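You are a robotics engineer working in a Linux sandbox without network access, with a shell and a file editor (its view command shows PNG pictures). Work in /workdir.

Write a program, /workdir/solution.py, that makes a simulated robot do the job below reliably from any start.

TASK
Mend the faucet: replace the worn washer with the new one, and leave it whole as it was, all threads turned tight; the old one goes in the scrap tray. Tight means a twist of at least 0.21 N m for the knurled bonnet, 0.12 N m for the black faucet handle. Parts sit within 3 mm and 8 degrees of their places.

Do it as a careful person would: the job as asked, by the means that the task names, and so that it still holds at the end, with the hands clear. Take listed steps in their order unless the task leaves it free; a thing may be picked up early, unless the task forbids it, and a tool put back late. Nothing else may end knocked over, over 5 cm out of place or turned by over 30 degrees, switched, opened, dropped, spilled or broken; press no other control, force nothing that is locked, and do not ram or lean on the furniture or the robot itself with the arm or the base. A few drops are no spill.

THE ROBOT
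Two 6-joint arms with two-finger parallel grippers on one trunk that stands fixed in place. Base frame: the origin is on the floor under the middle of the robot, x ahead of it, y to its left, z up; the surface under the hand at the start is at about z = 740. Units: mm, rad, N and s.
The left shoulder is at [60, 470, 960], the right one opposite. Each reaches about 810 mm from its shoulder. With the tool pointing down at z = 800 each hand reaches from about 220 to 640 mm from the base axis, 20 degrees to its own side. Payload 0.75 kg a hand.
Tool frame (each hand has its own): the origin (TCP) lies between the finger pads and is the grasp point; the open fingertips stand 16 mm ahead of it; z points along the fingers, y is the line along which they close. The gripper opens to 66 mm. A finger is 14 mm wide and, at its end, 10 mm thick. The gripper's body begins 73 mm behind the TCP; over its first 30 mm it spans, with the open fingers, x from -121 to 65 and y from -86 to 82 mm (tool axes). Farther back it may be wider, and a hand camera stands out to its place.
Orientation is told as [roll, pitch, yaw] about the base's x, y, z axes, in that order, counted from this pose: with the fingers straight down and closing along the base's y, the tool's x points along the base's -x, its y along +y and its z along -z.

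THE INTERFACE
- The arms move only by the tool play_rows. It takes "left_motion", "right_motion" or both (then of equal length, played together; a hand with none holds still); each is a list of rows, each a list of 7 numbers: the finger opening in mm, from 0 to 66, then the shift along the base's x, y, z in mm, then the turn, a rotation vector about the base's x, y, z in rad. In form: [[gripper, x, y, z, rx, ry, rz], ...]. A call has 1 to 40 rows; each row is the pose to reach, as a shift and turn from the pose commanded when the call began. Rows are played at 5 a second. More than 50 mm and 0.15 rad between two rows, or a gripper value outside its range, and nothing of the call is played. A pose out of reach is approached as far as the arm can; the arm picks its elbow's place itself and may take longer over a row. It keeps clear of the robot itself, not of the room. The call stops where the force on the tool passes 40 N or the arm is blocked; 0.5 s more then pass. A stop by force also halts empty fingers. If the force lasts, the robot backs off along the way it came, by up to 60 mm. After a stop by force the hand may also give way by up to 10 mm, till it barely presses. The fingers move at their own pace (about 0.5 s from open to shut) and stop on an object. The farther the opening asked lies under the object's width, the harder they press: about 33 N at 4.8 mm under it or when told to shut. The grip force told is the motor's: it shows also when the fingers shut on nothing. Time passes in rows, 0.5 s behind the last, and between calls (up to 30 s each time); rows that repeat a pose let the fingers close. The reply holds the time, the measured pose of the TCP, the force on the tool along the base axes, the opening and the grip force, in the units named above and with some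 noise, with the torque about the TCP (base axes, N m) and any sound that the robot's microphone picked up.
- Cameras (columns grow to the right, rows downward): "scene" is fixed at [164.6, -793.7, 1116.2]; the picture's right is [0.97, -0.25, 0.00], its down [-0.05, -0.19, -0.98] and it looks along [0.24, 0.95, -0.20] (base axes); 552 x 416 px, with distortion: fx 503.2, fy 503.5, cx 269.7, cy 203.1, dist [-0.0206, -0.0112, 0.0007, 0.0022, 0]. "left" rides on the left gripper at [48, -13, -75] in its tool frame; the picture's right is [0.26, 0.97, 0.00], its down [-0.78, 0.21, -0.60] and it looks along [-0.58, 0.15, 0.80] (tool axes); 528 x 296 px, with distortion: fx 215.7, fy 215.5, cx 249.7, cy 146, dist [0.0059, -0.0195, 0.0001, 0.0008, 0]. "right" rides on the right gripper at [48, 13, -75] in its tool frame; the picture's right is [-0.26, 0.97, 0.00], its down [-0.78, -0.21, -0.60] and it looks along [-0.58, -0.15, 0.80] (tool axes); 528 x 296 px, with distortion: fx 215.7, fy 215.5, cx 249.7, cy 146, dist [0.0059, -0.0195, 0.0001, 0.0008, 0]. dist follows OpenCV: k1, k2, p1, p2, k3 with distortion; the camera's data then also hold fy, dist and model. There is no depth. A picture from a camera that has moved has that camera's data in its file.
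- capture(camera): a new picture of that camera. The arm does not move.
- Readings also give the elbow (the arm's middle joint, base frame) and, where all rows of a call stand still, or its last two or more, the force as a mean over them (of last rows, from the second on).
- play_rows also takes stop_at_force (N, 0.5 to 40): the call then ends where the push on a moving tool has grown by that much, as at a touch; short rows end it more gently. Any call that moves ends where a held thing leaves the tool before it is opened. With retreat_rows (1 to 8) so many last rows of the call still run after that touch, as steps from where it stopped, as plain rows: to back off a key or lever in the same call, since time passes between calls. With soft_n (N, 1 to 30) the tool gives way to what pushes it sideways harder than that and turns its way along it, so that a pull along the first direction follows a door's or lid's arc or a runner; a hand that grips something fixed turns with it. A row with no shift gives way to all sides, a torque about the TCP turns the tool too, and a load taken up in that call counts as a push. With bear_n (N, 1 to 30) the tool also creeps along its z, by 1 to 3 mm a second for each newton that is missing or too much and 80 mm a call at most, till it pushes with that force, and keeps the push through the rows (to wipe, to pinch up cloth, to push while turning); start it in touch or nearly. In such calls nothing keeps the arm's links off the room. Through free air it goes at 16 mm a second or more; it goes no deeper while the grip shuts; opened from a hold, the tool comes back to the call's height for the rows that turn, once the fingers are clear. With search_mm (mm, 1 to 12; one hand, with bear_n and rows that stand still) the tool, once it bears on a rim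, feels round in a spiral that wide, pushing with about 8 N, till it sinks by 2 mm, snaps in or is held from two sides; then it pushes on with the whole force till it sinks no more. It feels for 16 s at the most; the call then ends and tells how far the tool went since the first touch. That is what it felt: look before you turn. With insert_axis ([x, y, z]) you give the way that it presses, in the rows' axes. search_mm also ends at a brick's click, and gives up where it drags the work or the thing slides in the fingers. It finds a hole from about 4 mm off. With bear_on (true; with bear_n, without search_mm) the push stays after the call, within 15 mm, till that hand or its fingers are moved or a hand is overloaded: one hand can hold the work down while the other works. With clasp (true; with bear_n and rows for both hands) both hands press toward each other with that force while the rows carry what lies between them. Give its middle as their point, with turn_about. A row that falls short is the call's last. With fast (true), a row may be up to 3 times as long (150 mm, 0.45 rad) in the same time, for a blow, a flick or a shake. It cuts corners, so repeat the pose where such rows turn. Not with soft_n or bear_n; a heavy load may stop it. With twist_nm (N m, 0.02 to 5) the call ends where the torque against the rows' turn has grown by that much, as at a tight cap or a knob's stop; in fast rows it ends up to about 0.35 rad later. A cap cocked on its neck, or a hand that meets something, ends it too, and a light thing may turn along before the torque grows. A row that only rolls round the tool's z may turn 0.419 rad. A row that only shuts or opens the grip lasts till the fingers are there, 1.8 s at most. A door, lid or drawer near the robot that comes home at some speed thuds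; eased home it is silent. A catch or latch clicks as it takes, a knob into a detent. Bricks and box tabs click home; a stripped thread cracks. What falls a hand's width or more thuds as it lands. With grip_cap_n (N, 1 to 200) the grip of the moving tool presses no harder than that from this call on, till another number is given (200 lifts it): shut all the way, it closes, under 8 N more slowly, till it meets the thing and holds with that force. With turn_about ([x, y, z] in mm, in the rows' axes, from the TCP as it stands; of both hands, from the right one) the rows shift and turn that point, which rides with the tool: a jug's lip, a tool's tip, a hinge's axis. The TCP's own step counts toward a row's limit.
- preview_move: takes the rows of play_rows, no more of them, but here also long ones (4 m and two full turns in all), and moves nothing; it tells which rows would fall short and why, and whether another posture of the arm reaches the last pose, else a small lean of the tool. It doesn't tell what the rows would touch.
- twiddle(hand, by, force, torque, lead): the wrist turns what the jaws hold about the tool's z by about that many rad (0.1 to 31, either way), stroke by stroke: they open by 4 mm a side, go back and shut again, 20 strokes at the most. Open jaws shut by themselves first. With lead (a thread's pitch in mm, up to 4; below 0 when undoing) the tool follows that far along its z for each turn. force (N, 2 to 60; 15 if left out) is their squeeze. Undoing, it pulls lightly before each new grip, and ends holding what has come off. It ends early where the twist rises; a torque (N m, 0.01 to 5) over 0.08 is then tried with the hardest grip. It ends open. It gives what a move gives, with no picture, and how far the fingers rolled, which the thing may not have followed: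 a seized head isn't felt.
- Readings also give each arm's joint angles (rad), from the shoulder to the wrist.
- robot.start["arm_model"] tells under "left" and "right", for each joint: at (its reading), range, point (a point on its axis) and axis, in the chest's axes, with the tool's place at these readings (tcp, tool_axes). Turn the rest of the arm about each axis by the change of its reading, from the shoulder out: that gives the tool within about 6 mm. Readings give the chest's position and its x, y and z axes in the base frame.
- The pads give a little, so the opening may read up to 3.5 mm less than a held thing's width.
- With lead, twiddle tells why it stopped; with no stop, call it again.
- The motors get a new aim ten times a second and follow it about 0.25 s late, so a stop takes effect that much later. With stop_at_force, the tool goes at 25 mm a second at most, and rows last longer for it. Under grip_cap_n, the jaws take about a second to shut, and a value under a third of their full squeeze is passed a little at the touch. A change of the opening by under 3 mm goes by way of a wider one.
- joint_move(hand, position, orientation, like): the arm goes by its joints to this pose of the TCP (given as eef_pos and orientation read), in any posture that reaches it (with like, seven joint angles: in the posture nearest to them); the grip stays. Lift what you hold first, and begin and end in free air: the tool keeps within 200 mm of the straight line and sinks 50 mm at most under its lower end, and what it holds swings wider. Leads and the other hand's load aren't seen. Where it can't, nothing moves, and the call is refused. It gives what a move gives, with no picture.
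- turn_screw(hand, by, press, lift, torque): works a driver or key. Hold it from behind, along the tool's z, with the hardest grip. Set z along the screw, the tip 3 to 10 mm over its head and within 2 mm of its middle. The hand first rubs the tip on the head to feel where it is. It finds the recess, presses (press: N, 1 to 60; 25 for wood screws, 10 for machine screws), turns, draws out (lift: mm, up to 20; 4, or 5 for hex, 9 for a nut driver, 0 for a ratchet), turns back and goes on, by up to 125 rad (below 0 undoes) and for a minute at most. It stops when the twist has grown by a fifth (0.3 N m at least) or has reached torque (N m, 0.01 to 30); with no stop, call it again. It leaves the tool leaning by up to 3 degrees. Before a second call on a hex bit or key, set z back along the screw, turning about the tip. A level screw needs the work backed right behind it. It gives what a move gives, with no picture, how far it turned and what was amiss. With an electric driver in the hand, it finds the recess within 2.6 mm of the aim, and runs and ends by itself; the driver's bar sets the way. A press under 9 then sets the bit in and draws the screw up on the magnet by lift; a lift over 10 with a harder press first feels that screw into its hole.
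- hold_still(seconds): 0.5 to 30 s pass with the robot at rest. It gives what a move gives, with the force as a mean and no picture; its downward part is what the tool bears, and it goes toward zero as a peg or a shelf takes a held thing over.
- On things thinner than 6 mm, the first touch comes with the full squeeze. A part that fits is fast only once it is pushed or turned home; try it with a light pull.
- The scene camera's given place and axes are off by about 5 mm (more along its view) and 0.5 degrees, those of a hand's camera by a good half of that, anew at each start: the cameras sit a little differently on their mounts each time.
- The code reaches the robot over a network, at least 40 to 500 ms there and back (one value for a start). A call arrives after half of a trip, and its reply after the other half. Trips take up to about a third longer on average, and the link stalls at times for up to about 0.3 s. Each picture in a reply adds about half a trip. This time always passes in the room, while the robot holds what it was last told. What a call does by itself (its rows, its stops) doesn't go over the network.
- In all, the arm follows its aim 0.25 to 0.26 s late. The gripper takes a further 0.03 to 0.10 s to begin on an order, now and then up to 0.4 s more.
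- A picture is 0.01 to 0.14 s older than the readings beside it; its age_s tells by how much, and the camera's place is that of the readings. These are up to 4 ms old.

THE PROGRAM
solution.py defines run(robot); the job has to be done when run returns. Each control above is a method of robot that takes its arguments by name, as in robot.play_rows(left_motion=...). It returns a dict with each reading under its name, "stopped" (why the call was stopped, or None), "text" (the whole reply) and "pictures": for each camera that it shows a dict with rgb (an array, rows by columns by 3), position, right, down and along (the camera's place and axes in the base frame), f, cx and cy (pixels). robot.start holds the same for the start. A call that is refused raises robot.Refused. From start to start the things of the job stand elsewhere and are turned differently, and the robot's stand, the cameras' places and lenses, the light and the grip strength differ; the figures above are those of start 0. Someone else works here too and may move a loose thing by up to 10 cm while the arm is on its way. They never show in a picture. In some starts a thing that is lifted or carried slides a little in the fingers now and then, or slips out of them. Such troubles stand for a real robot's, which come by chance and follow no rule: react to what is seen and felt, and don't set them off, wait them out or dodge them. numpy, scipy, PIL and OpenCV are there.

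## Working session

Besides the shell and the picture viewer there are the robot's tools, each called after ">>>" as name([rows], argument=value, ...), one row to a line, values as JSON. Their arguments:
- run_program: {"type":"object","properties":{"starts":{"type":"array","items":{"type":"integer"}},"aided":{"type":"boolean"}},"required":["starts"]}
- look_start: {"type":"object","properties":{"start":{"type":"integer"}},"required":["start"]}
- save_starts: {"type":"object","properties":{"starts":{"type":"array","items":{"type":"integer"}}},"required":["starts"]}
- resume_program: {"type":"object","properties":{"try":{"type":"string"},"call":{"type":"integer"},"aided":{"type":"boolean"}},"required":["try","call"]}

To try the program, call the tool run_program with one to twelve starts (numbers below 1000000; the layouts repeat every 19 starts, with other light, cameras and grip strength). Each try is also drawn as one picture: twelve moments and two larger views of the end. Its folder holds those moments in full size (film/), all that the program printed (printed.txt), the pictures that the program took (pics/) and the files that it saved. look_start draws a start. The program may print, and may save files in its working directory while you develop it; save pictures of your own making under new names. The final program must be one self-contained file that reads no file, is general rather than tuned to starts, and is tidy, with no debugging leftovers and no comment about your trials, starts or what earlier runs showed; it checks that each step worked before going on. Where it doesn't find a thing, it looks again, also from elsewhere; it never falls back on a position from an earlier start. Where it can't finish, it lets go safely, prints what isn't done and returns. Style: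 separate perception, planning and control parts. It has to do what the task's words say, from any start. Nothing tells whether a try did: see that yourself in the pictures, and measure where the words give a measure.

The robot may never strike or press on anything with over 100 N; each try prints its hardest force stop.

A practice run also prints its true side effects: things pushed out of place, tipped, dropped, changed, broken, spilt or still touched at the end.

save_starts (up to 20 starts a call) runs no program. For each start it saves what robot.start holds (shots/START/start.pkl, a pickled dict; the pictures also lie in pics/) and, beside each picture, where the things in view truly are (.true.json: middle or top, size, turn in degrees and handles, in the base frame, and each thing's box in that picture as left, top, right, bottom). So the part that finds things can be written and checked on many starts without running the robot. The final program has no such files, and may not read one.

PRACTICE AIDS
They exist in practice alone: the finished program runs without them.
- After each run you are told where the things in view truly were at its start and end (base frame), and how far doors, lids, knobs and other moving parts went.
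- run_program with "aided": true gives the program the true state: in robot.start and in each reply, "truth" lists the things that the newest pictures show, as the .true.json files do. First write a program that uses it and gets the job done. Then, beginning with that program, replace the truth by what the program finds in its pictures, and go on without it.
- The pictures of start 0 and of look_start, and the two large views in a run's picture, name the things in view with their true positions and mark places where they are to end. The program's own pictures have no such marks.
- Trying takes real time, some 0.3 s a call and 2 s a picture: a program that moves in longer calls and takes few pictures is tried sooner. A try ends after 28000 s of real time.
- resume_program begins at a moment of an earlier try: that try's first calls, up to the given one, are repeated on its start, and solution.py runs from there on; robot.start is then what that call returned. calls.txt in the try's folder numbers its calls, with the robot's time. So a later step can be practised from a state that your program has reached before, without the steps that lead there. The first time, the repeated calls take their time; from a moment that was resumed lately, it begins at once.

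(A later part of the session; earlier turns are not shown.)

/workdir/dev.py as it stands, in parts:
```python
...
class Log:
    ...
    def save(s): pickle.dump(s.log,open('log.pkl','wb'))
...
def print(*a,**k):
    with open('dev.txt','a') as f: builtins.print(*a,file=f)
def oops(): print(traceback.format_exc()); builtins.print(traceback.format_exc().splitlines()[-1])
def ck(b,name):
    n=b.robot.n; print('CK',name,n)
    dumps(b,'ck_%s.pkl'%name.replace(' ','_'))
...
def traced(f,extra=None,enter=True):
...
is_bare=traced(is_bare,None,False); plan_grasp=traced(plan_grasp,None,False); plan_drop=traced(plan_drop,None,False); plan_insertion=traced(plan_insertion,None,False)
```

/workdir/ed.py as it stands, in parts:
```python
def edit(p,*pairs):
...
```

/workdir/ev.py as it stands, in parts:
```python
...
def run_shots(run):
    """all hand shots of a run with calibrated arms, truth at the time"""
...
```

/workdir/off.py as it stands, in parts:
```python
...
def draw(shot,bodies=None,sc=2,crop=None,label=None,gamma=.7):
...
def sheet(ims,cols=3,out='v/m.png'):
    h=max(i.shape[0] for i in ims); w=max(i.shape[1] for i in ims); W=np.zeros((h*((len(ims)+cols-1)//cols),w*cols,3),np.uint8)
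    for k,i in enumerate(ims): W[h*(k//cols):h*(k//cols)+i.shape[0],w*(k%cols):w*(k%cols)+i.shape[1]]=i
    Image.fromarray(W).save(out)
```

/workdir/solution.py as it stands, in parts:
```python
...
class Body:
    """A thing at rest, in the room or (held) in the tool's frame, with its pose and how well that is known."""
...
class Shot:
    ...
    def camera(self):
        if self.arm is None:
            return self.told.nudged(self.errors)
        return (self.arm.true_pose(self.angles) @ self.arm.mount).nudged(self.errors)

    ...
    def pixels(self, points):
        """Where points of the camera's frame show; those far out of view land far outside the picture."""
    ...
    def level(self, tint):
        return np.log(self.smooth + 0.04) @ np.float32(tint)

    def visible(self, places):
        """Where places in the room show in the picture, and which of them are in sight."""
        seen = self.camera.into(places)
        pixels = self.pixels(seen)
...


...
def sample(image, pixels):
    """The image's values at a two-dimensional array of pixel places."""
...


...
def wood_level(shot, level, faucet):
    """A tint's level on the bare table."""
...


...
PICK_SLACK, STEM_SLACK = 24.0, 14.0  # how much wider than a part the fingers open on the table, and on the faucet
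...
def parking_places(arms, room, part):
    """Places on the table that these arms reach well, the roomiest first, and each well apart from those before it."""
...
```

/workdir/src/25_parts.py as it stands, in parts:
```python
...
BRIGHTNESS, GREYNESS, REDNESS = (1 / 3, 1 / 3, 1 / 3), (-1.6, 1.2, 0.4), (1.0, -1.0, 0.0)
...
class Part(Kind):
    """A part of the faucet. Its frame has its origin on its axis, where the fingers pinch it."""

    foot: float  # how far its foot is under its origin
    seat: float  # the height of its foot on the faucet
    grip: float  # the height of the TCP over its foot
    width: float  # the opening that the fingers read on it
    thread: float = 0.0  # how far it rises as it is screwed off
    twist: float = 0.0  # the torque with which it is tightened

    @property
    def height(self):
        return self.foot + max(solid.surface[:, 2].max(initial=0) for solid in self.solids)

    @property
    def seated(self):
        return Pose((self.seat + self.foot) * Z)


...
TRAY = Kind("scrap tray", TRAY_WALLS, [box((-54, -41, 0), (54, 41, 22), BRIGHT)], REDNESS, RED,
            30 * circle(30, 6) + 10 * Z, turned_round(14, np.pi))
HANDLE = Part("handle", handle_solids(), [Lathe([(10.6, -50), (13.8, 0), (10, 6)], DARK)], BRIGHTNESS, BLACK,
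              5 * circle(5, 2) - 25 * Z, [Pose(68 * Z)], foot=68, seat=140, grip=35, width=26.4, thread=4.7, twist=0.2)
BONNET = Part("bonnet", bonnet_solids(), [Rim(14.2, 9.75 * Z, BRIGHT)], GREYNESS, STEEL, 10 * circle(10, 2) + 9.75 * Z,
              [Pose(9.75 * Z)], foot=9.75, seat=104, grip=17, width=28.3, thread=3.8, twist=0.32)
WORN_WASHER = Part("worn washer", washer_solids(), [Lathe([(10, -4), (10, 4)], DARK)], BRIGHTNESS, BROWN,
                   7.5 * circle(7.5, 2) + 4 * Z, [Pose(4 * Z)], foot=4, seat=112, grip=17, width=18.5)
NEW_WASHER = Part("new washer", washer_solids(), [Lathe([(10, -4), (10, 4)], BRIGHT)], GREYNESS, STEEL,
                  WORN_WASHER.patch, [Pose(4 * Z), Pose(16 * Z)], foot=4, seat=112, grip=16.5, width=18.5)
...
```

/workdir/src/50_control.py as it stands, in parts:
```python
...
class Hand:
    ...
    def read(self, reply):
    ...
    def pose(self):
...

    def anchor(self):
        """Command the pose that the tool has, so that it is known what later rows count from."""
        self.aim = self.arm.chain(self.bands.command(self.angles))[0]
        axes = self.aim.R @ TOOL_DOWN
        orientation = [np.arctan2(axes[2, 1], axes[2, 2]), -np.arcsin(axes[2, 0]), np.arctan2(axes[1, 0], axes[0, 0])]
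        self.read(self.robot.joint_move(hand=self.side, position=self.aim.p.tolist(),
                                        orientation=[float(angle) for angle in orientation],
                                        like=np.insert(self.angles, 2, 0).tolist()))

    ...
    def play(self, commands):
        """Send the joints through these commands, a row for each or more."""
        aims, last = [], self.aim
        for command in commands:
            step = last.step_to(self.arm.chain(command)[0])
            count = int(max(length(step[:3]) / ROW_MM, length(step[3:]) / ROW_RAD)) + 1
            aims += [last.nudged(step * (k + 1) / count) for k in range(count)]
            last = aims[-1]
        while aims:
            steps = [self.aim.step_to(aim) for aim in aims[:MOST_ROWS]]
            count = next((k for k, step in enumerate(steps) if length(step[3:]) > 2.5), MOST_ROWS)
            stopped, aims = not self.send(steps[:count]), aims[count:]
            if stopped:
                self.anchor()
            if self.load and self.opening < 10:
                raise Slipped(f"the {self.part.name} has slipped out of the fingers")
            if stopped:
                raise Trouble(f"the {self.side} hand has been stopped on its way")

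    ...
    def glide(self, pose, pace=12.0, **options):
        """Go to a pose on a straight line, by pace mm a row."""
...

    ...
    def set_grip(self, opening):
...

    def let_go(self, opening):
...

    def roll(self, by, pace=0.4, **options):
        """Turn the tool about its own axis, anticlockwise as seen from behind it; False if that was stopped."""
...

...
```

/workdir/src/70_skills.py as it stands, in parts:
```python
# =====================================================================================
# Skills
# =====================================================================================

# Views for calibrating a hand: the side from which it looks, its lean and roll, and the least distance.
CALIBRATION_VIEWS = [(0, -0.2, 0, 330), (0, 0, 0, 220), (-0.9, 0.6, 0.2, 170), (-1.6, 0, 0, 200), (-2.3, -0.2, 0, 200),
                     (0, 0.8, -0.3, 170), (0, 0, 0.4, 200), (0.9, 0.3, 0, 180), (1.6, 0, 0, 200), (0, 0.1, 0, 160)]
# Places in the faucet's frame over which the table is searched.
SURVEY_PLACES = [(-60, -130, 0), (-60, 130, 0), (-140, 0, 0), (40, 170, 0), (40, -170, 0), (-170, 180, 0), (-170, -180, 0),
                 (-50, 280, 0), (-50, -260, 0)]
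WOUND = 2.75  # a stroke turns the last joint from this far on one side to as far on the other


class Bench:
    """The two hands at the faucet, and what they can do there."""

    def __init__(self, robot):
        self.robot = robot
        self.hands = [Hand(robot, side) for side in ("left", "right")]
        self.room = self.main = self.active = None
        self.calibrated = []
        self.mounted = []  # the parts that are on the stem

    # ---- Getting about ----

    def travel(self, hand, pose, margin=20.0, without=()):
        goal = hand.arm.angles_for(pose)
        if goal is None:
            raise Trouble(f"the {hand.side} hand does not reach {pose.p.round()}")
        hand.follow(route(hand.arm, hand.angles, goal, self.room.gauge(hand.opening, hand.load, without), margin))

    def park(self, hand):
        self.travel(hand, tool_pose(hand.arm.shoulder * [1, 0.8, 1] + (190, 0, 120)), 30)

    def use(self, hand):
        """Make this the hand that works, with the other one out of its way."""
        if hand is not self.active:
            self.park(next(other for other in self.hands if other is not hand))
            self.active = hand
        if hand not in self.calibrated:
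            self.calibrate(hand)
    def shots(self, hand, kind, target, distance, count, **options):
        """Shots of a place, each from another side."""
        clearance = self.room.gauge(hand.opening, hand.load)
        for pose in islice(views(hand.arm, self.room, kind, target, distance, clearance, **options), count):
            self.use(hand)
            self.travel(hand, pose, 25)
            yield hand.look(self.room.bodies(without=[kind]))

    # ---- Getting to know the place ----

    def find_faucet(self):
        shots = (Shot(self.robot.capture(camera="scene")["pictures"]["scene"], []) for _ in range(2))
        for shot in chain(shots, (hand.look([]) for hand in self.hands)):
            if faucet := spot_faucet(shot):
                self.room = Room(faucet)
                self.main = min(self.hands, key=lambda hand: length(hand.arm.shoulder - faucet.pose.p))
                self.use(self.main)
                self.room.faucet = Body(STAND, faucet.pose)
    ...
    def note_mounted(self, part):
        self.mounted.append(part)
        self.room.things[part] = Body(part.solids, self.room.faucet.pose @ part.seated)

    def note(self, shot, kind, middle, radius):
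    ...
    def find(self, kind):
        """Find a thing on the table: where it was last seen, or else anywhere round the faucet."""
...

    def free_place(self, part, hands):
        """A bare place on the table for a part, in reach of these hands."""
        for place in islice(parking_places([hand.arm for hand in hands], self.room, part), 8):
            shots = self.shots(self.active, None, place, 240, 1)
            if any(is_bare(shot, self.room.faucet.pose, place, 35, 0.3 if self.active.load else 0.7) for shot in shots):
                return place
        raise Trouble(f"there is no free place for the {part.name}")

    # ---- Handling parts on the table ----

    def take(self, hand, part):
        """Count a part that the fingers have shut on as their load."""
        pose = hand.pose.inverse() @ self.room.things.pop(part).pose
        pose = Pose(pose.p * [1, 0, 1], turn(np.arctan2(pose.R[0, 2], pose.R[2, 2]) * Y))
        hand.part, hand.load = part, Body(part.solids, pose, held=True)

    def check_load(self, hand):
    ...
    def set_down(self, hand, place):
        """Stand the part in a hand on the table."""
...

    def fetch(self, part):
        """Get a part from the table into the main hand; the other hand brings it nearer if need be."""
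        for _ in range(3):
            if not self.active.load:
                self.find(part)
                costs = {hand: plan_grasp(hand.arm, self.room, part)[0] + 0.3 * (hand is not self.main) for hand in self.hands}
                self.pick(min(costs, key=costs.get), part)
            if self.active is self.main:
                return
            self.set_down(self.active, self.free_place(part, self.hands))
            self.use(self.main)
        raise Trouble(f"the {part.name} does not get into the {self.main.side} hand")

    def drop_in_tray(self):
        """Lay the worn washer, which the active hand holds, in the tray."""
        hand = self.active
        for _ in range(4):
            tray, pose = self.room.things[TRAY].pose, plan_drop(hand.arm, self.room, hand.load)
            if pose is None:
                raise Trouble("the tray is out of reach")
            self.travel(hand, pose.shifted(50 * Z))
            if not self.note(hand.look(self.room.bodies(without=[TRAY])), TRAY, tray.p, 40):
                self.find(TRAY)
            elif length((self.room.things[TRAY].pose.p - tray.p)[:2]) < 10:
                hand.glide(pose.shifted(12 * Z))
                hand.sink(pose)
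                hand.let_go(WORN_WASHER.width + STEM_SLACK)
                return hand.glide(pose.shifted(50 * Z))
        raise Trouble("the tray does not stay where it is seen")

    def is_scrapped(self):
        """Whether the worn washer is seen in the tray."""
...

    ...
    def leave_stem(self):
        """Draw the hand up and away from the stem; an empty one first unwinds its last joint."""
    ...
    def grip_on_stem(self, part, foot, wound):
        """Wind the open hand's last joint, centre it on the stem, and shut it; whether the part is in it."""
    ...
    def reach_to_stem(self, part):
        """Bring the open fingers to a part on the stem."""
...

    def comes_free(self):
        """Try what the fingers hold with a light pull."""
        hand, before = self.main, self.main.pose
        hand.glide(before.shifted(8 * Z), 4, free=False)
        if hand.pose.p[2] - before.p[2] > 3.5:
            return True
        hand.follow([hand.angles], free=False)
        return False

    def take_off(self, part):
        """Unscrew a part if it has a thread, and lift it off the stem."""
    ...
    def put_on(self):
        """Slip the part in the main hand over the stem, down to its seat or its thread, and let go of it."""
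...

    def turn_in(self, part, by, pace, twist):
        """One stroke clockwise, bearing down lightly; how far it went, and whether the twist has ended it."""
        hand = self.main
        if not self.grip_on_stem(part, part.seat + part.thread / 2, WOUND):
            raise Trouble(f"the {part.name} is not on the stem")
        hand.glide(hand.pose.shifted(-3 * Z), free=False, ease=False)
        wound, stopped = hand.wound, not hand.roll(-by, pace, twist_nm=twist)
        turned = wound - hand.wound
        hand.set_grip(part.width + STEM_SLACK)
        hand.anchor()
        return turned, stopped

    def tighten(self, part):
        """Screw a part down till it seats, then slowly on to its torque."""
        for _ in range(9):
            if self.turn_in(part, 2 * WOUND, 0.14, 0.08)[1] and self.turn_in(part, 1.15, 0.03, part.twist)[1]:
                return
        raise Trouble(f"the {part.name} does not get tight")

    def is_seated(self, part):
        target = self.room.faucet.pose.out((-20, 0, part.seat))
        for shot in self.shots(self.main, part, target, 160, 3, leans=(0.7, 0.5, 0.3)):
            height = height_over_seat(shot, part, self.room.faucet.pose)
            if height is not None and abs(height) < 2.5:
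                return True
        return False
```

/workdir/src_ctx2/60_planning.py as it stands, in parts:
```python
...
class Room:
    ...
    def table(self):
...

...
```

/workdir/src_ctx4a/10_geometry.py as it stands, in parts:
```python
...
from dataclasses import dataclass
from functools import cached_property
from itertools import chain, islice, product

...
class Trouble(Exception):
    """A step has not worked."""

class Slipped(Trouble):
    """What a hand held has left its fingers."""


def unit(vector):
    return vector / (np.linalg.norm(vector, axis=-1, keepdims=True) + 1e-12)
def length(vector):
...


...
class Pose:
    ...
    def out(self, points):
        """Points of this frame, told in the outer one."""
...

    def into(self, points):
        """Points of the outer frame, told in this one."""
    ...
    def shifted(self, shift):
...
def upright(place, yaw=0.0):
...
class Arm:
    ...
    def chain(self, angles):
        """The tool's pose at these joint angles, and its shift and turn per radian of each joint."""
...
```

>>> run_program(starts=[5,6], aided=true)

```text
start 5: the program ran to its end; ended at 853 s after 560 calls; force stops 0; side effects: none; picture: runs/015_start5/film.png
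truly, at the start (base frame, mm): new washer middle [330.0, -78.0, 756.0], turned -109.0 degrees; knurled bonnet middle [400.0, -110.0, 854.0], turned -90.0 degrees; black faucet handle middle [400.0, -110.0, 917.0], turned -90.0 degrees; scrap top [433.0, -303.0, 744.0], turned -61.0 degrees; mini keg middle [400.0, 550.0, 843.0], turned -90.0 degrees; black beer tap middle [474.0, 370.0, 772.0], turned -90.0 degrees; keg lid middle [370.0, 370.0, 749.0], turned 90.0 degrees; teal tap handle middle [260.0, 380.0, 767.0], turned 90.0 degrees; leaflet middle [724.0, 550.0, 973.0], turned -90.0 degrees; scrap tray middle [433.0, -303.0, 751.0], turned -61.0 degrees; grey gas regulator middle [485.0, 285.0, 772.0], turned -90.0 degrees; blue relief valve middle [370.0, 280.0, 754.0], turned 90.0 degrees; valve rest middle [370.0, 280.0, 745.0], turned -90.0 degrees; washer block middle [330.0, -78.0, 749.0], turned -109.0 degrees; leaflet riser middle [725.0, 550.0, 790.0], turned -90.0 degrees
truly, at the end (base frame, mm): new washer middle [330.0, -78.0, 756.0], turned -109.0 degrees; knurled bonnet middle [400.0, -110.0, 854.0], turned -95.0 degrees; black faucet handle middle [303.0, -197.0, 777.0], turned -75.0 degrees; scrap top [433.0, -303.0, 744.0], turned -61.0 degrees; washer block middle [330.0, -78.0, 749.0], turned -109.0 degrees; scrap tray middle [433.0, -303.0, 751.0], turned -61.0 degrees; teal tap handle middle [260.0, 380.0, 767.0], turned 90.0 degrees; leaflet middle [662.0, -111.0, 873.0], turned -105.0 degrees; keg lid middle [370.0, 370.0, 749.0], turned 90.0 degrees; blue relief valve middle [370.0, 280.0, 754.0], turned 90.0 degrees; mini keg middle [400.0, 550.0, 843.0], turned -90.0 degrees; valve rest middle [370.0, 280.0, 745.0], turned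 -90.0 degrees; black beer tap middle [474.0, 370.0, 772.0], turned -90.0 degrees; grey gas regulator middle [485.0, 285.0, 772.0], turned -90.0 degrees

start 6: the program ran to its end; ended at 706 s after 569 calls; force stops 0; side effects: none; picture: runs/015_start6/film.png
truly, at the start (base frame, mm): new washer middle [455.0, 77.0, 756.0], turned -70.0 degrees; knurled bonnet middle [500.0, -110.0, 854.0], turned -90.0 degrees; black faucet handle middle [500.0, -110.0, 917.0], turned -90.0 degrees; scrap top [394.0, -103.0, 744.0], turned 90.0 degrees; scrap tray middle [394.0, -103.0, 751.0], turned 90.0 degrees; washer block middle [455.0, 77.0, 749.0], turned -70.0 degrees; yellow pressure knob middle [360.0, 295.0, 747.0], turned 90.0 degrees; blue relief valve middle [470.0, 280.0, 754.0], turned 90.0 degrees; teal tap handle middle [360.0, 380.0, 767.0], turned 90.0 degrees
truly, at the end (base frame, mm): new washer middle [455.0, 77.0, 756.0], turned -70.0 degrees; knurled bonnet middle [500.0, -110.0, 854.0], turned -103.0 degrees; black faucet handle middle [448.0, -244.0, 777.0], turned -60.0 degrees; scrap top [394.0, -103.0, 744.0], turned 90.0 degrees; scrap tray middle [394.0, -103.0, 751.0], turned 90.0 degrees; washer block middle [455.0, 77.0, 749.0], turned -70.0 degrees; leaflet middle [738.0, -68.0, 873.0], turned -84.0 degrees; teal tap handle middle [360.0, 380.0, 767.0], turned 90.0 degrees; yellow pressure knob middle [360.0, 295.0, 747.0], turned 90.0 degrees; blue relief valve middle [470.0, 280.0, 754.0], turned 90.0 degrees; valve rest middle [470.0, 280.0, 745.0], turned -90.0 degrees; mini keg middle [500.0, 550.0, 843.0], turned -90.0 degrees
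```

```bash
cd /workdir; for s in 5 6; do grep -v "^ *#\|^--" runs/015_start$s/dev.txt | cut -c1-900; grep "^--" runs/015_start$s/dev.txt | cut -c1-200|head; done
```

```text
twist0 -0.0002556748946641524
undo
0.00:0.21 0.03:0.22 0.05:0.23 0.08:0.24 0.11:0.21 0.13:0.17 [-82] 0.15:0.23 0.19:0.21 0.21:0.19 0.24:0.16 0.26:0.12 0.29:0.13 [-74] 0.32:0.11 0.34:0.12 0.37:0.07 0.40:0.05 0.42:0.05 0.45:0.07 [-64] 0.47:0.03 0.50:-0.02 0.53:0.03 0.55:0.02 0.57:0.03 0.60:0.04 [-56] 0.63:0.05 0.65:0.03 0.68:0.03 0.70:-0.00 0.72:0.00 0.76:0.02 [-47]
tighten
-0.01:-0.05 -0.04:-0.10 -0.06:-0.06 -0.09:-0.04 -0.12:-0.03 -0.14:-0.03 [-55] -0.17:-0.05 -0.19:-0.03 -0.22:-0.07 -0.24:-0.04 -0.27:-0.03 -0.29:-0.03 [-63] -0.31:-0.05 -0.34:-0.09 -0.36:-0.07 -0.39:-0.10 -0.41:-0.12 -0.43:-0.10 [-71] -0.46:-0.12 -0.48:-0.12 -0.51:-0.16 -0.53:-0.15 -0.56:-0.17 -0.58:-0.20 [-80] -0.60:-0.18 -0.63:-0.20 -0.64:-0.24 -0.67:-0.22 -0.70:-0.20 -0.73:-0.24 [-88] -0.75:-0.20 -0.77:-0.30 -0.77:-0.54 -0.79:-0.46 -0.82:-0.54 -0.83:-0.67 [-90] -0.85:-0.73 -0.87:-0.80 -0.89:-0.82 -0.92:-0.78 -0.95:-0.76 -0.97:-0.81 [-90]
undo
0.00:-0.54 0.00:-0.31 0.00:-0.07 0.00:0.07 0.01:0.23 0.04:0.19 [-88] 0.06:0.23 0.09:0.21 0.12:0.21 0.14:0.19 0.17:0.19 0.19:0.19 [-79] 0.21:0.22 0.25:0.16 0.27:0.11 0.30:0.12 0.33:0.14 0.35:0.17 [-70] 0.39:0.07 0.41:0.06 0.44:0.08 0.46:0.08 0.49:0.04 0.52:0.00 [-61] 0.54:0.00 0.56:0.03 0.59:0.00 0.62:-0.01 0.64:-0.01 0.67:0.04 [-52] 0.69:-0.01 0.71:-0.01 0.74:0.02 0.77:0.01 0.79:0.04 0.81:0.00 [-44] 0.84:0.02 0.86:0.01 0.89:0.02 0.91:-0.03 0.94:-0.03 0.96:0.01 [-36]
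over
-0.04:-0.23 -0.08:-0.23 -0.13:-0.25 -0.16:-0.23 -0.19:-0.42 -0.19:-0.67 [-90] -0.23:-0.75 -0.27:-0.71 -0.32:-0.65 -0.37:-0.58 -0.40:-0.60 -0.45:-0.59 [-90] -0.47:-0.76 -0.50:-0.86 -0.55:-0.79 -0.59:-0.79 -0.64:-0.71 -0.68:-0.68 [-90] -0.72:-0.63 -0.77:-0.63 -0.81:-0.62 -0.84:-0.67 -0.87:-0.73 -0.91:-0.74 [-90] -0.94:-0.76 -0.99:-0.76 -1.04:-0.68 -1.08:-0.71 -1.12:-0.60 -1.17:-0.62 [-90] -1.21:-0.62 -1.24:-0.63 -1.27:-0.76 -1.31:-0.78 -1.35:-0.79 -1.39:-0.78 [-90] -1.44:-0.64 -1.48:-0.68 -1.53:-0.62 -1.57:-0.62 -1.61:-0.58 -1.64:-0.72 [-90] -1.67:-0.81 -1.71:-0.81 -1.75:-0.77 -1.80:-0.73 -1.84:-0.69 -1.88:-0.68 [-90] -1.93:-0.62 -1.97:-0.54 -2.01:-0.63 -2.04:-0.67 -2.08:-0.78 -2.11:-0.81 [-90]
undo
-0.00:-0.35 0.00:0.10 0.03:0.24 0.08:0.24 0.13:0.21 0.19:0.20 [-80] 0.24:0.20 0.29:0.18 0.35:0.16 0.40:0.14 0.45:0.09 0.51:0.07 [-61] 0.56:0.09 0.61:0.07 0.65:0.07 0.70:0.06 0.75:0.08 0.81:0.11 [-44] 0.85:0.04 0.91:0.04 0.97:0.03 1.01:0.02 1.07:0.02 1.12:0.04 [-27]
twist0 0.002277096969510406
undo
0.01:0.20 0.03:0.17 0.06:0.13 0.08:0.15 0.11:0.12 0.14:0.10 [-82] 0.16:0.10 0.19:0.06 0.22:0.06 0.25:0.05 0.27:0.07 0.30:0.03 [-73] 0.32:0.07 0.35:0.02 0.38:0.01 0.40:0.04 0.43:0.01 0.45:0.09 [-65] 0.47:0.05 0.50:0.06 0.52:0.03 0.55:0.04 0.57:0.07 0.60:0.04 [-56] 0.62:0.04 0.65:0.03 0.68:0.02 0.70:0.03 0.73:0.05 0.75:0.05 [-47]
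tighten
-0.01:0.01 -0.04:-0.00 -0.06:0.01 -0.09:0.00 -0.11:0.01 -0.14:-0.01 [-55] -0.16:-0.00 -0.19:-0.02 -0.21:-0.03 -0.23:-0.00 -0.26:-0.03 -0.29:-0.02 [-64] -0.32:-0.01 -0.34:-0.00 -0.36:-0.05 -0.39:0.02 -0.41:-0.06 -0.44:0.01 [-72] -0.47:-0.01 -0.49:-0.04 -0.51:-0.05 -0.54:-0.03 -0.56:-0.12 -0.59:-0.08 [-81] -0.61:-0.13 -0.63:-0.14 -0.64:-0.21 -0.67:-0.17 -0.70:-0.14 -0.72:-0.28 [-88] -0.75:-0.23 -0.76:-0.37 -0.78:-0.37 -0.80:-0.42 -0.83:-0.39 -0.85:-0.50 [-95] -0.87:-0.53 -0.89:-0.53 -0.91:-0.54 -0.93:-0.60 -0.96:-0.58 -0.98:-0.60 [-100]
undo
-0.01:-0.31 -0.01:-0.06 -0.01:0.14 -0.00:0.27 0.02:0.32 0.04:0.32 [-100] 0.07:0.39 0.08:0.49 0.11:0.52 0.13:0.49 0.17:0.41 0.19:0.40 [-93] 0.23:0.35 0.25:0.31 0.29:0.17 0.31:0.22 0.34:0.15 0.37:0.14 [-83] 0.39:0.09 0.42:0.07 0.45:0.07 0.48:0.07 0.51:0.10 0.53:0.02 [-74] 0.55:0.04 0.58:0.03 0.60:0.05 0.63:0.08 0.66:0.01 0.68:0.04 [-65] 0.70:0.03 0.73:0.05 0.76:0.07 0.78:0.06 0.81:-0.00 0.83:0.02 [-57] 0.85:-0.03 0.88:0.06 0.91:0.06 0.93:0.09 0.95:0.05 0.98:0.09 [-48]
over
-0.03:-0.46 -0.06:-0.47 -0.10:-0.50 -0.13:-0.54 -0.17:-0.54 -0.20:-0.55 [-100] -0.24:-0.59 -0.29:-0.52 -0.34:-0.45 -0.38:-0.44 -0.43:-0.45 -0.47:-0.39 [-103] -0.52:-0.35 -0.56:-0.34 -0.61:-0.22 -0.66:-0.09 -0.69:-0.28 -0.72:-0.39 [-103] -0.75:-0.42 -0.78:-0.54 -0.81:-0.62 -0.85:-0.59 -0.90:-0.49 -0.94:-0.50 [-105] -0.98:-0.51 -1.03:-0.42 -1.08:-0.37 -1.12:-0.35 -1.17:-0.30 -1.22:-0.11 [-106] -1.25:-0.23 -1.28:-0.37 -1.31:-0.45 -1.35:-0.54 -1.37:-0.57 -1.41:-0.59 [-107] -1.47:-0.46 -1.51:-0.51 -1.55:-0.49 -1.59:-0.42 -1.64:-0.39 -1.69:-0.31 [-108] -1.73:-0.31 -1.78:-0.13 -1.82:-0.25 -1.84:-0.31 -1.88:-0.46 -1.91:-0.51 [-108] -1.94:-0.59 -1.98:-0.62 -2.02:-0.50 -2.07:-0.50 -2.12:-0.48 -2.16:-0.32 [-110]
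undo
-0.00:0.11 0.02:0.25 0.08:0.27 0.13:0.31 0.19:0.14 0.23:0.23 [-109] 0.27:0.42 0.30:0.56 0.35:0.59 0.41:0.52 0.46:0.49 0.51:0.50 [-107] 0.57:0.41 0.63:0.33 0.69:0.19 0.74:0.23 0.79:0.20 0.83:0.37 [-106] 0.86:0.49 0.90:0.55 0.94:0.59 1.00:0.54 1.06:0.47 1.12:0.33 [-95]
CK end 560
twist0 -0.035045138227105456
undo
-0.00:0.11 0.02:0.24 0.04:0.23 0.07:0.28 0.09:0.25 0.11:0.27 [-83] 0.14:0.26 0.17:0.22 0.20:0.20 0.22:0.18 0.25:0.17 0.27:0.17 [-75] 0.30:0.16 0.33:0.15 0.36:0.11 0.38:0.15 0.40:0.13 0.43:0.04 [-66] 0.46:0.06 0.49:0.08 0.51:0.08 0.54:0.04 0.56:0.08 0.59:0.05 [-56] 0.61:0.03 0.64:0.08 0.66:0.04 0.68:0.07 0.71:0.03 0.74:0.06 [-48]
tighten
-0.01:-0.06 -0.03:-0.03 -0.06:-0.02 -0.09:-0.11 -0.10:-0.05 -0.13:-0.07 [-55] -0.16:-0.10 -0.18:-0.09 -0.21:-0.05 -0.24:-0.04 -0.26:-0.08 -0.28:-0.09 [-64] -0.30:-0.12 -0.33:-0.08 -0.35:-0.09 -0.38:-0.16 -0.40:-0.15 -0.43:-0.13 [-72] -0.45:-0.15 -0.47:-0.19 -0.49:-0.18 -0.52:-0.19 -0.55:-0.23 -0.56:-0.24 [-80] -0.59:-0.27 -0.61:-0.28 -0.63:-0.26 -0.66:-0.27 -0.69:-0.26 -0.71:-0.30 [-88] -0.74:-0.31 -0.74:-0.53 -0.74:-0.73 -0.76:-0.75 -0.79:-0.73 -0.81:-0.72 [-90] -0.84:-0.73 -0.87:-0.65 -0.90:-0.63 -0.92:-0.60 -0.96:-0.59 -0.98:-0.61 [-90]
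undo
-0.00:-0.35 -0.00:-0.13 0.00:0.06 0.01:0.25 0.03:0.30 0.06:0.27 [-87] 0.08:0.26 0.10:0.27 0.13:0.28 0.16:0.25 0.18:0.22 0.21:0.24 [-78] 0.23:0.17 0.26:0.18 0.29:0.18 0.31:0.17 0.35:0.16 0.37:0.13 [-69] 0.39:0.12 0.42:0.12 0.45:0.10 0.48:0.09 0.50:0.06 0.52:0.07 [-60] 0.55:0.07 0.58:0.06 0.60:0.08 0.63:0.06 0.66:0.02 0.68:0.08 [-51] 0.71:0.04 0.73:0.08 0.75:0.08 0.77:0.05 0.80:0.05 0.82:0.04 [-43] 0.85:0.04 0.88:0.03 0.90:0.07 0.93:0.08 0.95:0.04 0.98:0.06 [-34]
over
-0.03:-0.26 -0.08:-0.25 -0.11:-0.26 -0.15:-0.28 -0.19:-0.26 -0.21:-0.53 [-90] -0.24:-0.56 -0.28:-0.59 -0.30:-0.73 -0.34:-0.83 -0.38:-0.81 -0.42:-0.73 [-90] -0.47:-0.74 -0.51:-0.69 -0.56:-0.58 -0.61:-0.56 -0.64:-0.58 -0.67:-0.65 [-90] -0.70:-0.80 -0.74:-0.80 -0.78:-0.80 -0.82:-0.76 -0.87:-0.69 -0.91:-0.66 [-90] -0.97:-0.62 -1.00:-0.55 -1.04:-0.61 -1.07:-0.72 -1.10:-0.82 -1.14:-0.78 [-90] -1.18:-0.81 -1.24:-0.71 -1.28:-0.67 -1.31:-0.65 -1.36:-0.58 -1.40:-0.57 [-90] -1.44:-0.57 -1.47:-0.71 -1.50:-0.80 -1.54:-0.79 -1.59:-0.74 -1.62:-0.73 [-90] -1.68:-0.68 -1.73:-0.60 -1.77:-0.57 -1.81:-0.54 -1.84:-0.65 -1.87:-0.69 [-90] -1.90:-0.83 -1.95:-0.72 -1.99:-0.77 -2.03:-0.71 -2.07:-0.64 -2.11:-0.63 [-90]
undo
-0.00:-0.29 0.00:0.25 0.05:0.27 0.09:0.25 0.15:0.22 0.20:0.20 [-79] 0.25:0.21 0.31:0.14 0.36:0.13 0.41:0.11 0.46:0.07 0.52:0.02 [-60] 0.56:0.05 0.62:0.05 0.67:0.05 0.72:0.03 0.77:0.07 0.82:0.02 [-43] 0.87:0.07 0.92:0.03 0.97:0.04 1.02:0.07 1.07:0.04 1.12:0.08 [-26]
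twist0 -0.02135857466034431
undo
0.00:0.20 0.03:0.24 0.05:0.20 0.09:0.15 0.10:0.29 0.13:0.19 [-88] 0.16:0.22 0.19:0.20 0.21:0.13 0.24:0.14 0.26:0.16 0.29:0.14 [-79] 0.31:0.14 0.34:0.04 0.37:0.12 0.39:0.08 0.42:0.04 0.45:0.05 [-70] 0.47:0.08 0.49:0.08 0.51:0.06 0.54:0.03 0.57:0.05 0.59:0.05 [-62] 0.61:0.10 0.64:0.10 0.67:0.10 0.69:0.11 0.72:0.07 0.74:0.09 [-54]
tighten
-0.01:-0.11 -0.03:-0.03 -0.05:-0.05 -0.08:-0.05 -0.11:-0.07 -0.13:-0.03 [-61] -0.16:-0.05 -0.19:-0.05 -0.20:-0.09 -0.23:-0.03 -0.26:-0.07 -0.28:-0.05 [-70] -0.31:-0.03 -0.33:-0.08 -0.36:-0.05 -0.38:-0.10 -0.41:-0.07 -0.43:-0.11 [-79] -0.45:-0.16 -0.47:-0.13 -0.50:-0.15 -0.52:-0.18 -0.54:-0.17 -0.56:-0.24 [-86] -0.59:-0.26 -0.61:-0.27 -0.63:-0.29 -0.66:-0.35 -0.68:-0.40 -0.69:-0.37 [-93] -0.72:-0.45 -0.74:-0.48 -0.76:-0.49 -0.78:-0.54 -0.80:-0.60 -0.82:-0.61 [-100] -0.84:-0.63 -0.87:-0.66 -0.91:-0.50 -0.94:-0.50 -0.96:-0.48 -0.99:-0.47 [-103]
undo
-0.00:-0.24 -0.00:-0.02 -0.00:0.22 0.02:0.25 0.05:0.21 0.08:0.20 [-103] 0.11:0.12 0.12:0.24 0.14:0.31 0.16:0.33 0.18:0.38 0.21:0.43 [-102] 0.22:0.50 0.25:0.56 0.27:0.50 0.30:0.44 0.33:0.45 0.36:0.36 [-94] 0.39:0.32 0.43:0.25 0.45:0.23 0.48:0.26 0.50:0.20 0.54:0.17 [-84] 0.56:0.13 0.59:0.16 0.62:0.14 0.64:0.11 0.67:0.13 0.69:0.09 [-75] 0.72:0.13 0.75:0.08 0.77:0.01 0.80:0.06 0.82:0.05 0.84:0.06 [-67] 0.87:0.03 0.89:0.08 0.92:0.08 0.95:0.07 0.98:0.03 1.00:0.09 [-58]
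over
-0.04:-0.56 -0.08:-0.58 -0.12:-0.66 -0.15:-0.62 -0.21:-0.49 -0.25:-0.44 [-103] -0.30:-0.42 -0.34:-0.39 -0.38:-0.36 -0.43:-0.28 -0.48:-0.24 -0.52:-0.22 [-103] -0.56:-0.28 -0.59:-0.34 -0.62:-0.42 -0.65:-0.52 -0.68:-0.55 -0.72:-0.55 [-104] -0.77:-0.47 -0.82:-0.40 -0.86:-0.40 -0.90:-0.37 -0.95:-0.32 -0.99:-0.26 [-105] -1.04:-0.21 -1.08:-0.19 -1.12:-0.26 -1.15:-0.37 -1.18:-0.41 -1.21:-0.55 [-106] -1.24:-0.63 -1.27:-0.70 -1.33:-0.49 -1.38:-0.45 -1.42:-0.42 -1.46:-0.37 [-107] -1.51:-0.33 -1.56:-0.27 -1.60:-0.21 -1.65:-0.17 -1.67:-0.23 -1.71:-0.26 [-107] -1.74:-0.47 -1.77:-0.52 -1.80:-0.57 -1.85:-0.50 -1.90:-0.40 -1.94:-0.43 [-108] -1.99:-0.39 -2.03:-0.35 -2.07:-0.35 -2.12:-0.25 -2.16:-0.22 -2.21:-0.09 [-109]
undo
0.00:0.29 0.01:0.69 0.07:0.50 0.13:0.43 0.18:0.43 0.24:0.31 [-107] 0.30:0.26 0.36:0.25 0.41:0.16 0.44:0.33 0.48:0.41 0.52:0.58 [-106] 0.56:0.66 0.63:0.48 0.68:0.43 0.74:0.43 0.79:0.38 0.84:0.27 [-105] 0.90:0.21 0.97:0.10 1.00:0.30 1.04:0.43 1.08:0.51 1.11:0.63 [-103]
CK end 569
```

```bash
cd /workdir
python - <<'E'
from ed import edit
edit('src/10_geometry.py',('''class Slipped(Trouble):
    """What a hand held has left its fingers."""


''',''))
edit('src/25_parts.py',("twist=0.2)","twist=0.36)"),("twist=0.32)","twist=0.42)"))
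edit('src/50_control.py',('''            if self.load and self.opening < 10:
                raise Slipped(''','''            if self.has_lost_load:
                raise Trouble('''),
('''    def anchor(self):''','''    @property
    def has_lost_load(self):
        return self.load is not None and self.opening < 10

    def anchor(self):'''))
edit('src/70_skills.py',
("        self.mounted = []  # the parts that are on the stem\n","""        self.mounted = []  # the parts that are on the stem
        self.used_places = []
        self.turned = 0.0  # how far the part that was put on last has been screwed down
"""),
('''    # ---- Getting to know the place ----
''','''    def back_off(self):
        """Get the active hand clear after a trouble, and see where a part that it has lost has gone."""
        hand = self.active
        lost = hand.part if hand.has_lost_load else None
        if lost or not hand.load:
            hand.let_go(max(hand.grip, (lost.width if lost else hand.opening) + STEM_SLACK))
        ahead, aside, up = self.room.faucet.pose.into(hand.pose.p)
        if lost:
            self.room.things[lost] = Body(lost.solids, upright(self.room.faucet.pose.out((ahead, aside, lost.foot))))
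        if hand is self.main and np.hypot(ahead, aside) < 35:
            self.leave_stem()
            if lost and self.is_on_stem(lost):
                self.note_mounted(lost)
        elif up < 70:
            hand.glide(hand.pose.shifted((70 - up) * Z), free=False)

    # ---- Getting to know the place ----
'''),
(('    def free_place(','    # ---- Handling parts on the table'),'''    def free_place(self, part, hands):
        """A bare place on the table for a part, in reach of these hands; one that has not been tried yet comes first."""
        places = list(islice(parking_places([hand.arm for hand in hands], self.room, part), 6))
        for place in sorted(places, key=lambda place: sum(length(place - used) < 20 for used in self.used_places)):
            shots = self.shots(self.active, None, place, 240, 1)
            if any(is_bare(shot, self.room.faucet.pose, place, 35, 0.3 if self.active.load else 0.7) for shot in shots):
                self.used_places.append(place)
                return place
        raise Trouble(f"there is no free place for the {part.name}")

'''),
('''    def fetch(self, part):''','''    def lay_aside(self):
        """Stand what the active hand holds, if anything, on the table."""
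        if self.active.load:
            self.set_down(self.active, self.free_place(self.active.part, [self.active]))

    def fetch(self, part):'''),
('''    def comes_free(self):''','''    def is_on_stem(self, part):
        """Feel for a part on the stem."""
        self.reach_to_stem(part)
        felt = self.grip_on_stem(part, part.seat + 1, 0)
        self.main.set_grip(part.width + STEM_SLACK)
        self.leave_stem()
        return felt

    def comes_free(self):'''),
('''        self.mounted.append(part)
''','''        self.mounted.append(part)
        self.turned = 0.0
'''),
(('    def turn_in(','    def is_seated'),'''    def turn_in(self, part, by, pace, twist):
        """One stroke clockwise, bearing down lightly; whether the twist has ended it."""
        hand = self.main
        if not self.grip_on_stem(part, part.seat + part.thread / 2, WOUND):
            return False
        hand.glide(hand.pose.shifted(-3 * Z), free=False, ease=False)
        self.turned += hand.wound
        hand.roll(-by, pace, twist_nm=twist)
        self.turned -= hand.wound
        return "torque" in (hand.reply["stopped"] or "")

    def tighten(self, part):
        """Screw a part down till it seats, then slowly on to its torque; False if it does not get there, or jams early."""
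        shares = chain((1.0, 0.85), repeat(0.75))  # a grip that slips is asked for less, but well over what counts as tight
        for _ in range(9):
            if self.turn_in(part, 2 * WOUND, 0.14, 0.08) and self.turn_in(part, 1.15, 0.03, next(shares) * part.twist):
                return self.turned > LEAST_TURN
        return False

'''),
("WOUND = 2.75","LEAST_TURN = 4 * np.pi  # a thread that is tight sooner than this has jammed\nWOUND = 2.75"))
edit('src/70_skills.py',(('    def turn_in(','    def tighten'),'''    def turn_in(self, part, by, pace, twist):
        """One stroke clockwise, bearing down lightly; whether the twist has ended it."""
        hand, tight = self.main, False
        if self.grip_on_stem(part, part.seat + part.thread / 2, WOUND):
            hand.glide(hand.pose.shifted(-3 * Z), free=False, ease=False)
            wound = hand.wound
            tight = not hand.roll(-by, pace, twist_nm=twist) and "torque" in str(hand.reply["stopped"])
            self.turned += wound - hand.wound
        hand.set_grip(part.width + STEM_SLACK)
        hand.anchor()
        return tight

'''))
edit('src/10_geometry.py',("from itertools import chain, islice, product","from itertools import chain, islice, product, repeat"),("from functools import cached_property","from contextlib import suppress\nfrom functools import cached_property"))
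open('src/70_skills.py','a').write('\n')
open('src/80_job.py','w').write('''# =====================================================================================
# The job
# =====================================================================================
# Each step goes on from what is already done, so that it can be tried again after a trouble.

ATTEMPTS = 6


def remove(bench, part):
    """Take a part off the faucet, and stand it on the table."""
    if part in bench.mounted:
        place = bench.free_place(part, [bench.main])
        bench.take_off(part)
        bench.set_down(bench.main, place)
    bench.lay_aside()


def scrap(bench, washer):
    """Get the worn washer into the tray, from the stem or from wherever it has fallen."""
    if washer in bench.mounted:
        bench.find(TRAY)
        bench.take_off(washer)
    elif not bench.active.load:
        if bench.is_scrapped():
            return
        bench.fetch(washer)
    bench.drop_in_tray()
    if not bench.is_scrapped():
        raise Trouble(f"the {washer.name} is not seen in the tray")


def install(bench, part):
    """Put a part on the faucet and, if it has a thread, turn it tight; take it off again if it does not sit right."""
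    if part in bench.mounted:
        bench.reach_to_stem(part)
    else:
        bench.lay_aside()
        bench.fetch(part)
        bench.put_on()
    tight = not part.thread or bench.tighten(part)
    bench.leave_stem()
    if not (tight and bench.is_seated(part)):
        if bench.is_on_stem(part):
            bench.take_off(part)
        else:
            bench.mounted.remove(part)
        raise Trouble(f"the {part.name} does not sit right")


STEPS = [
    ("finding the faucet", Bench.find_faucet),
    ("finding the scrap tray", Bench.find, TRAY),
    ("finding the new washer", Bench.find, NEW_WASHER),
    ("taking the handle off", remove, HANDLE),
    ("taking the bonnet off", remove, BONNET),
    ("putting the worn washer in the tray", scrap, WORN_WASHER),
    ("putting the new washer in", install, NEW_WASHER),
    ("screwing the bonnet on tight", install, BONNET),
    ("screwing the handle on tight", install, HANDLE),
]


def persist(bench, step, *things):
    """Try a step till it has worked; whether it has."""
    for _ in range(ATTEMPTS):
        try:
            step(bench, *things)
            return True
        except (Trouble, bench.robot.Refused) as trouble:
            print(f"Trouble: {trouble}.")
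            with suppress(Trouble, bench.robot.Refused):
                bench.back_off()
    return False


def run(robot):
    bench, steps = Bench(robot), list(STEPS)
    while steps and persist(bench, *steps[0][1:]):
        steps.pop(0)
    persist(bench, Bench.finish)
    print("Not done: " + "; ".join(step[0] for step in steps) + "." if steps else "The faucet is mended.")
''')
edit('src/70_skills.py',('''    # ---- Getting to know the place ----
''','''    def finish(self):
        """Let go of anything that is held, and take the hand away from the work."""
        if self.active:
            self.lay_aside()
            self.park(self.active)

    # ---- Getting to know the place ----
'''),('''        hand = self.active
        lost =''','''        hand = self.active
        if hand is None:
            return
        lost ='''))
E
cat > x6.py <<'E'
_run=run; _persist=persist; BENCH=[None]
def persist(b,step,*things):
    BENCH[0]=b; v=_persist(b,step,*things); ck(b,step.__name__+''.join('_'+t.name for t in things)); return v
for n in 'back_off is_on_stem lay_aside'.split(): setattr(Bench,n,traced(getattr(Bench,n)))
def run(robot):
    r=Log(robot)
    try: _run(r)
    except Exception: oops()
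    r.save(); ck(BENCH[0],'end')
    builtins.print(' | '.join(l.strip() for l in open('dev.txt') if l.startswith(('Trouble','Not done','The faucet')))[:500])
E
python build.py dev.py x6.py && python -c "import ast;ast.parse(open('solution.py').read())"; cat > t30.py <<'E'
from ev import *
b,S,off=run_shots('014_start11'); ims=[]
for s in S:
    if s.i in (198,200,202,204):
        s.bodies=[b.room.faucet,s.fingers]
        p=np.array(s.truth['knurled bonnet']['centre'])+off
        body=Body(BONNET.solids,upright(p)); u=s.pixels(s.camera.into(p)).astype(int)
        px,seen=s.visible(upright(p).out(BONNET.patch))
        print(s.i,[round(float(np.median(sample(s.level(t),px[None,seen]))-wood_level(s,s.level(t),b.room.faucet.pose)),2) for t in (GREYNESS,REDNESS,BRIGHTNESS)],seen.mean())
        ims.append(draw(s,[],1))
sheet(ims,2)
E
OMP_NUM_THREADS=1 python t30.py; ./lg.sh 014_start11 196 212
```

```text
198 [0.43, -0.15, 0.01] 1.0
200 [0.18, -0.08, -0.39] 1.0
202 [0.4, -0.15, 0.14] 1.0
204 [0.41, -0.15, -0.37] 0.967741935483871
 #196 height_over_seat(new washer <[450.3 -110.9 741.7] t[0. 0.]>) -> 0.14 sup 0.83
#196 is_seated -> True 
#196 fetch(bonnet)
 #196 find(bonnet)
 #198 spot(bonnet <[450.3 -110.9 741.7] t[0. 0.]> [306.49 -289.15 751.47] 130) -> None score 0.58
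 #200 spot(bonnet <[450.3 -110.9 741.7] t[0. 0.]> [306.49 -289.15 751.47] 130) -> None score 0.49
 #202 spot(bonnet <[450.3 -110.9 741.7] t[0. 0.]> [280.59 -291.19 741.72] 200) -> None score 0.52
 #204 spot(bonnet <[450.3 -110.9 741.7] t[0. 0.]> [390.51 -241.02 741.72] 200) -> body<[304.5 -290.2 751.3] t[-0. 0.]> score 0.44
 #206 spot(bonnet <[450.3 -110.9 741.7] t[0. 0.]> [304.51 -290.17 751.26] 130) -> body<[306.9 -289.2 750.2] t[0. -0.]> score 0.63
 #206 plan_grasp(bonnet) -> (inf,None) 
 #206 plan_grasp(bonnet) -> (0.02,(0.23,0)) 
 #206 pick(right bonnet)
 #207 plan_grasp(bonnet) -> (0.02,(0.23,0)) 
 #209 spot(bonnet <[450.3 -110.9 741.7] t[0. 0.]> [306.95 -289.15 750.25] 45) -> body<[306.3 -289.3 750.3] t[-0. -0.]> score 0.67
```

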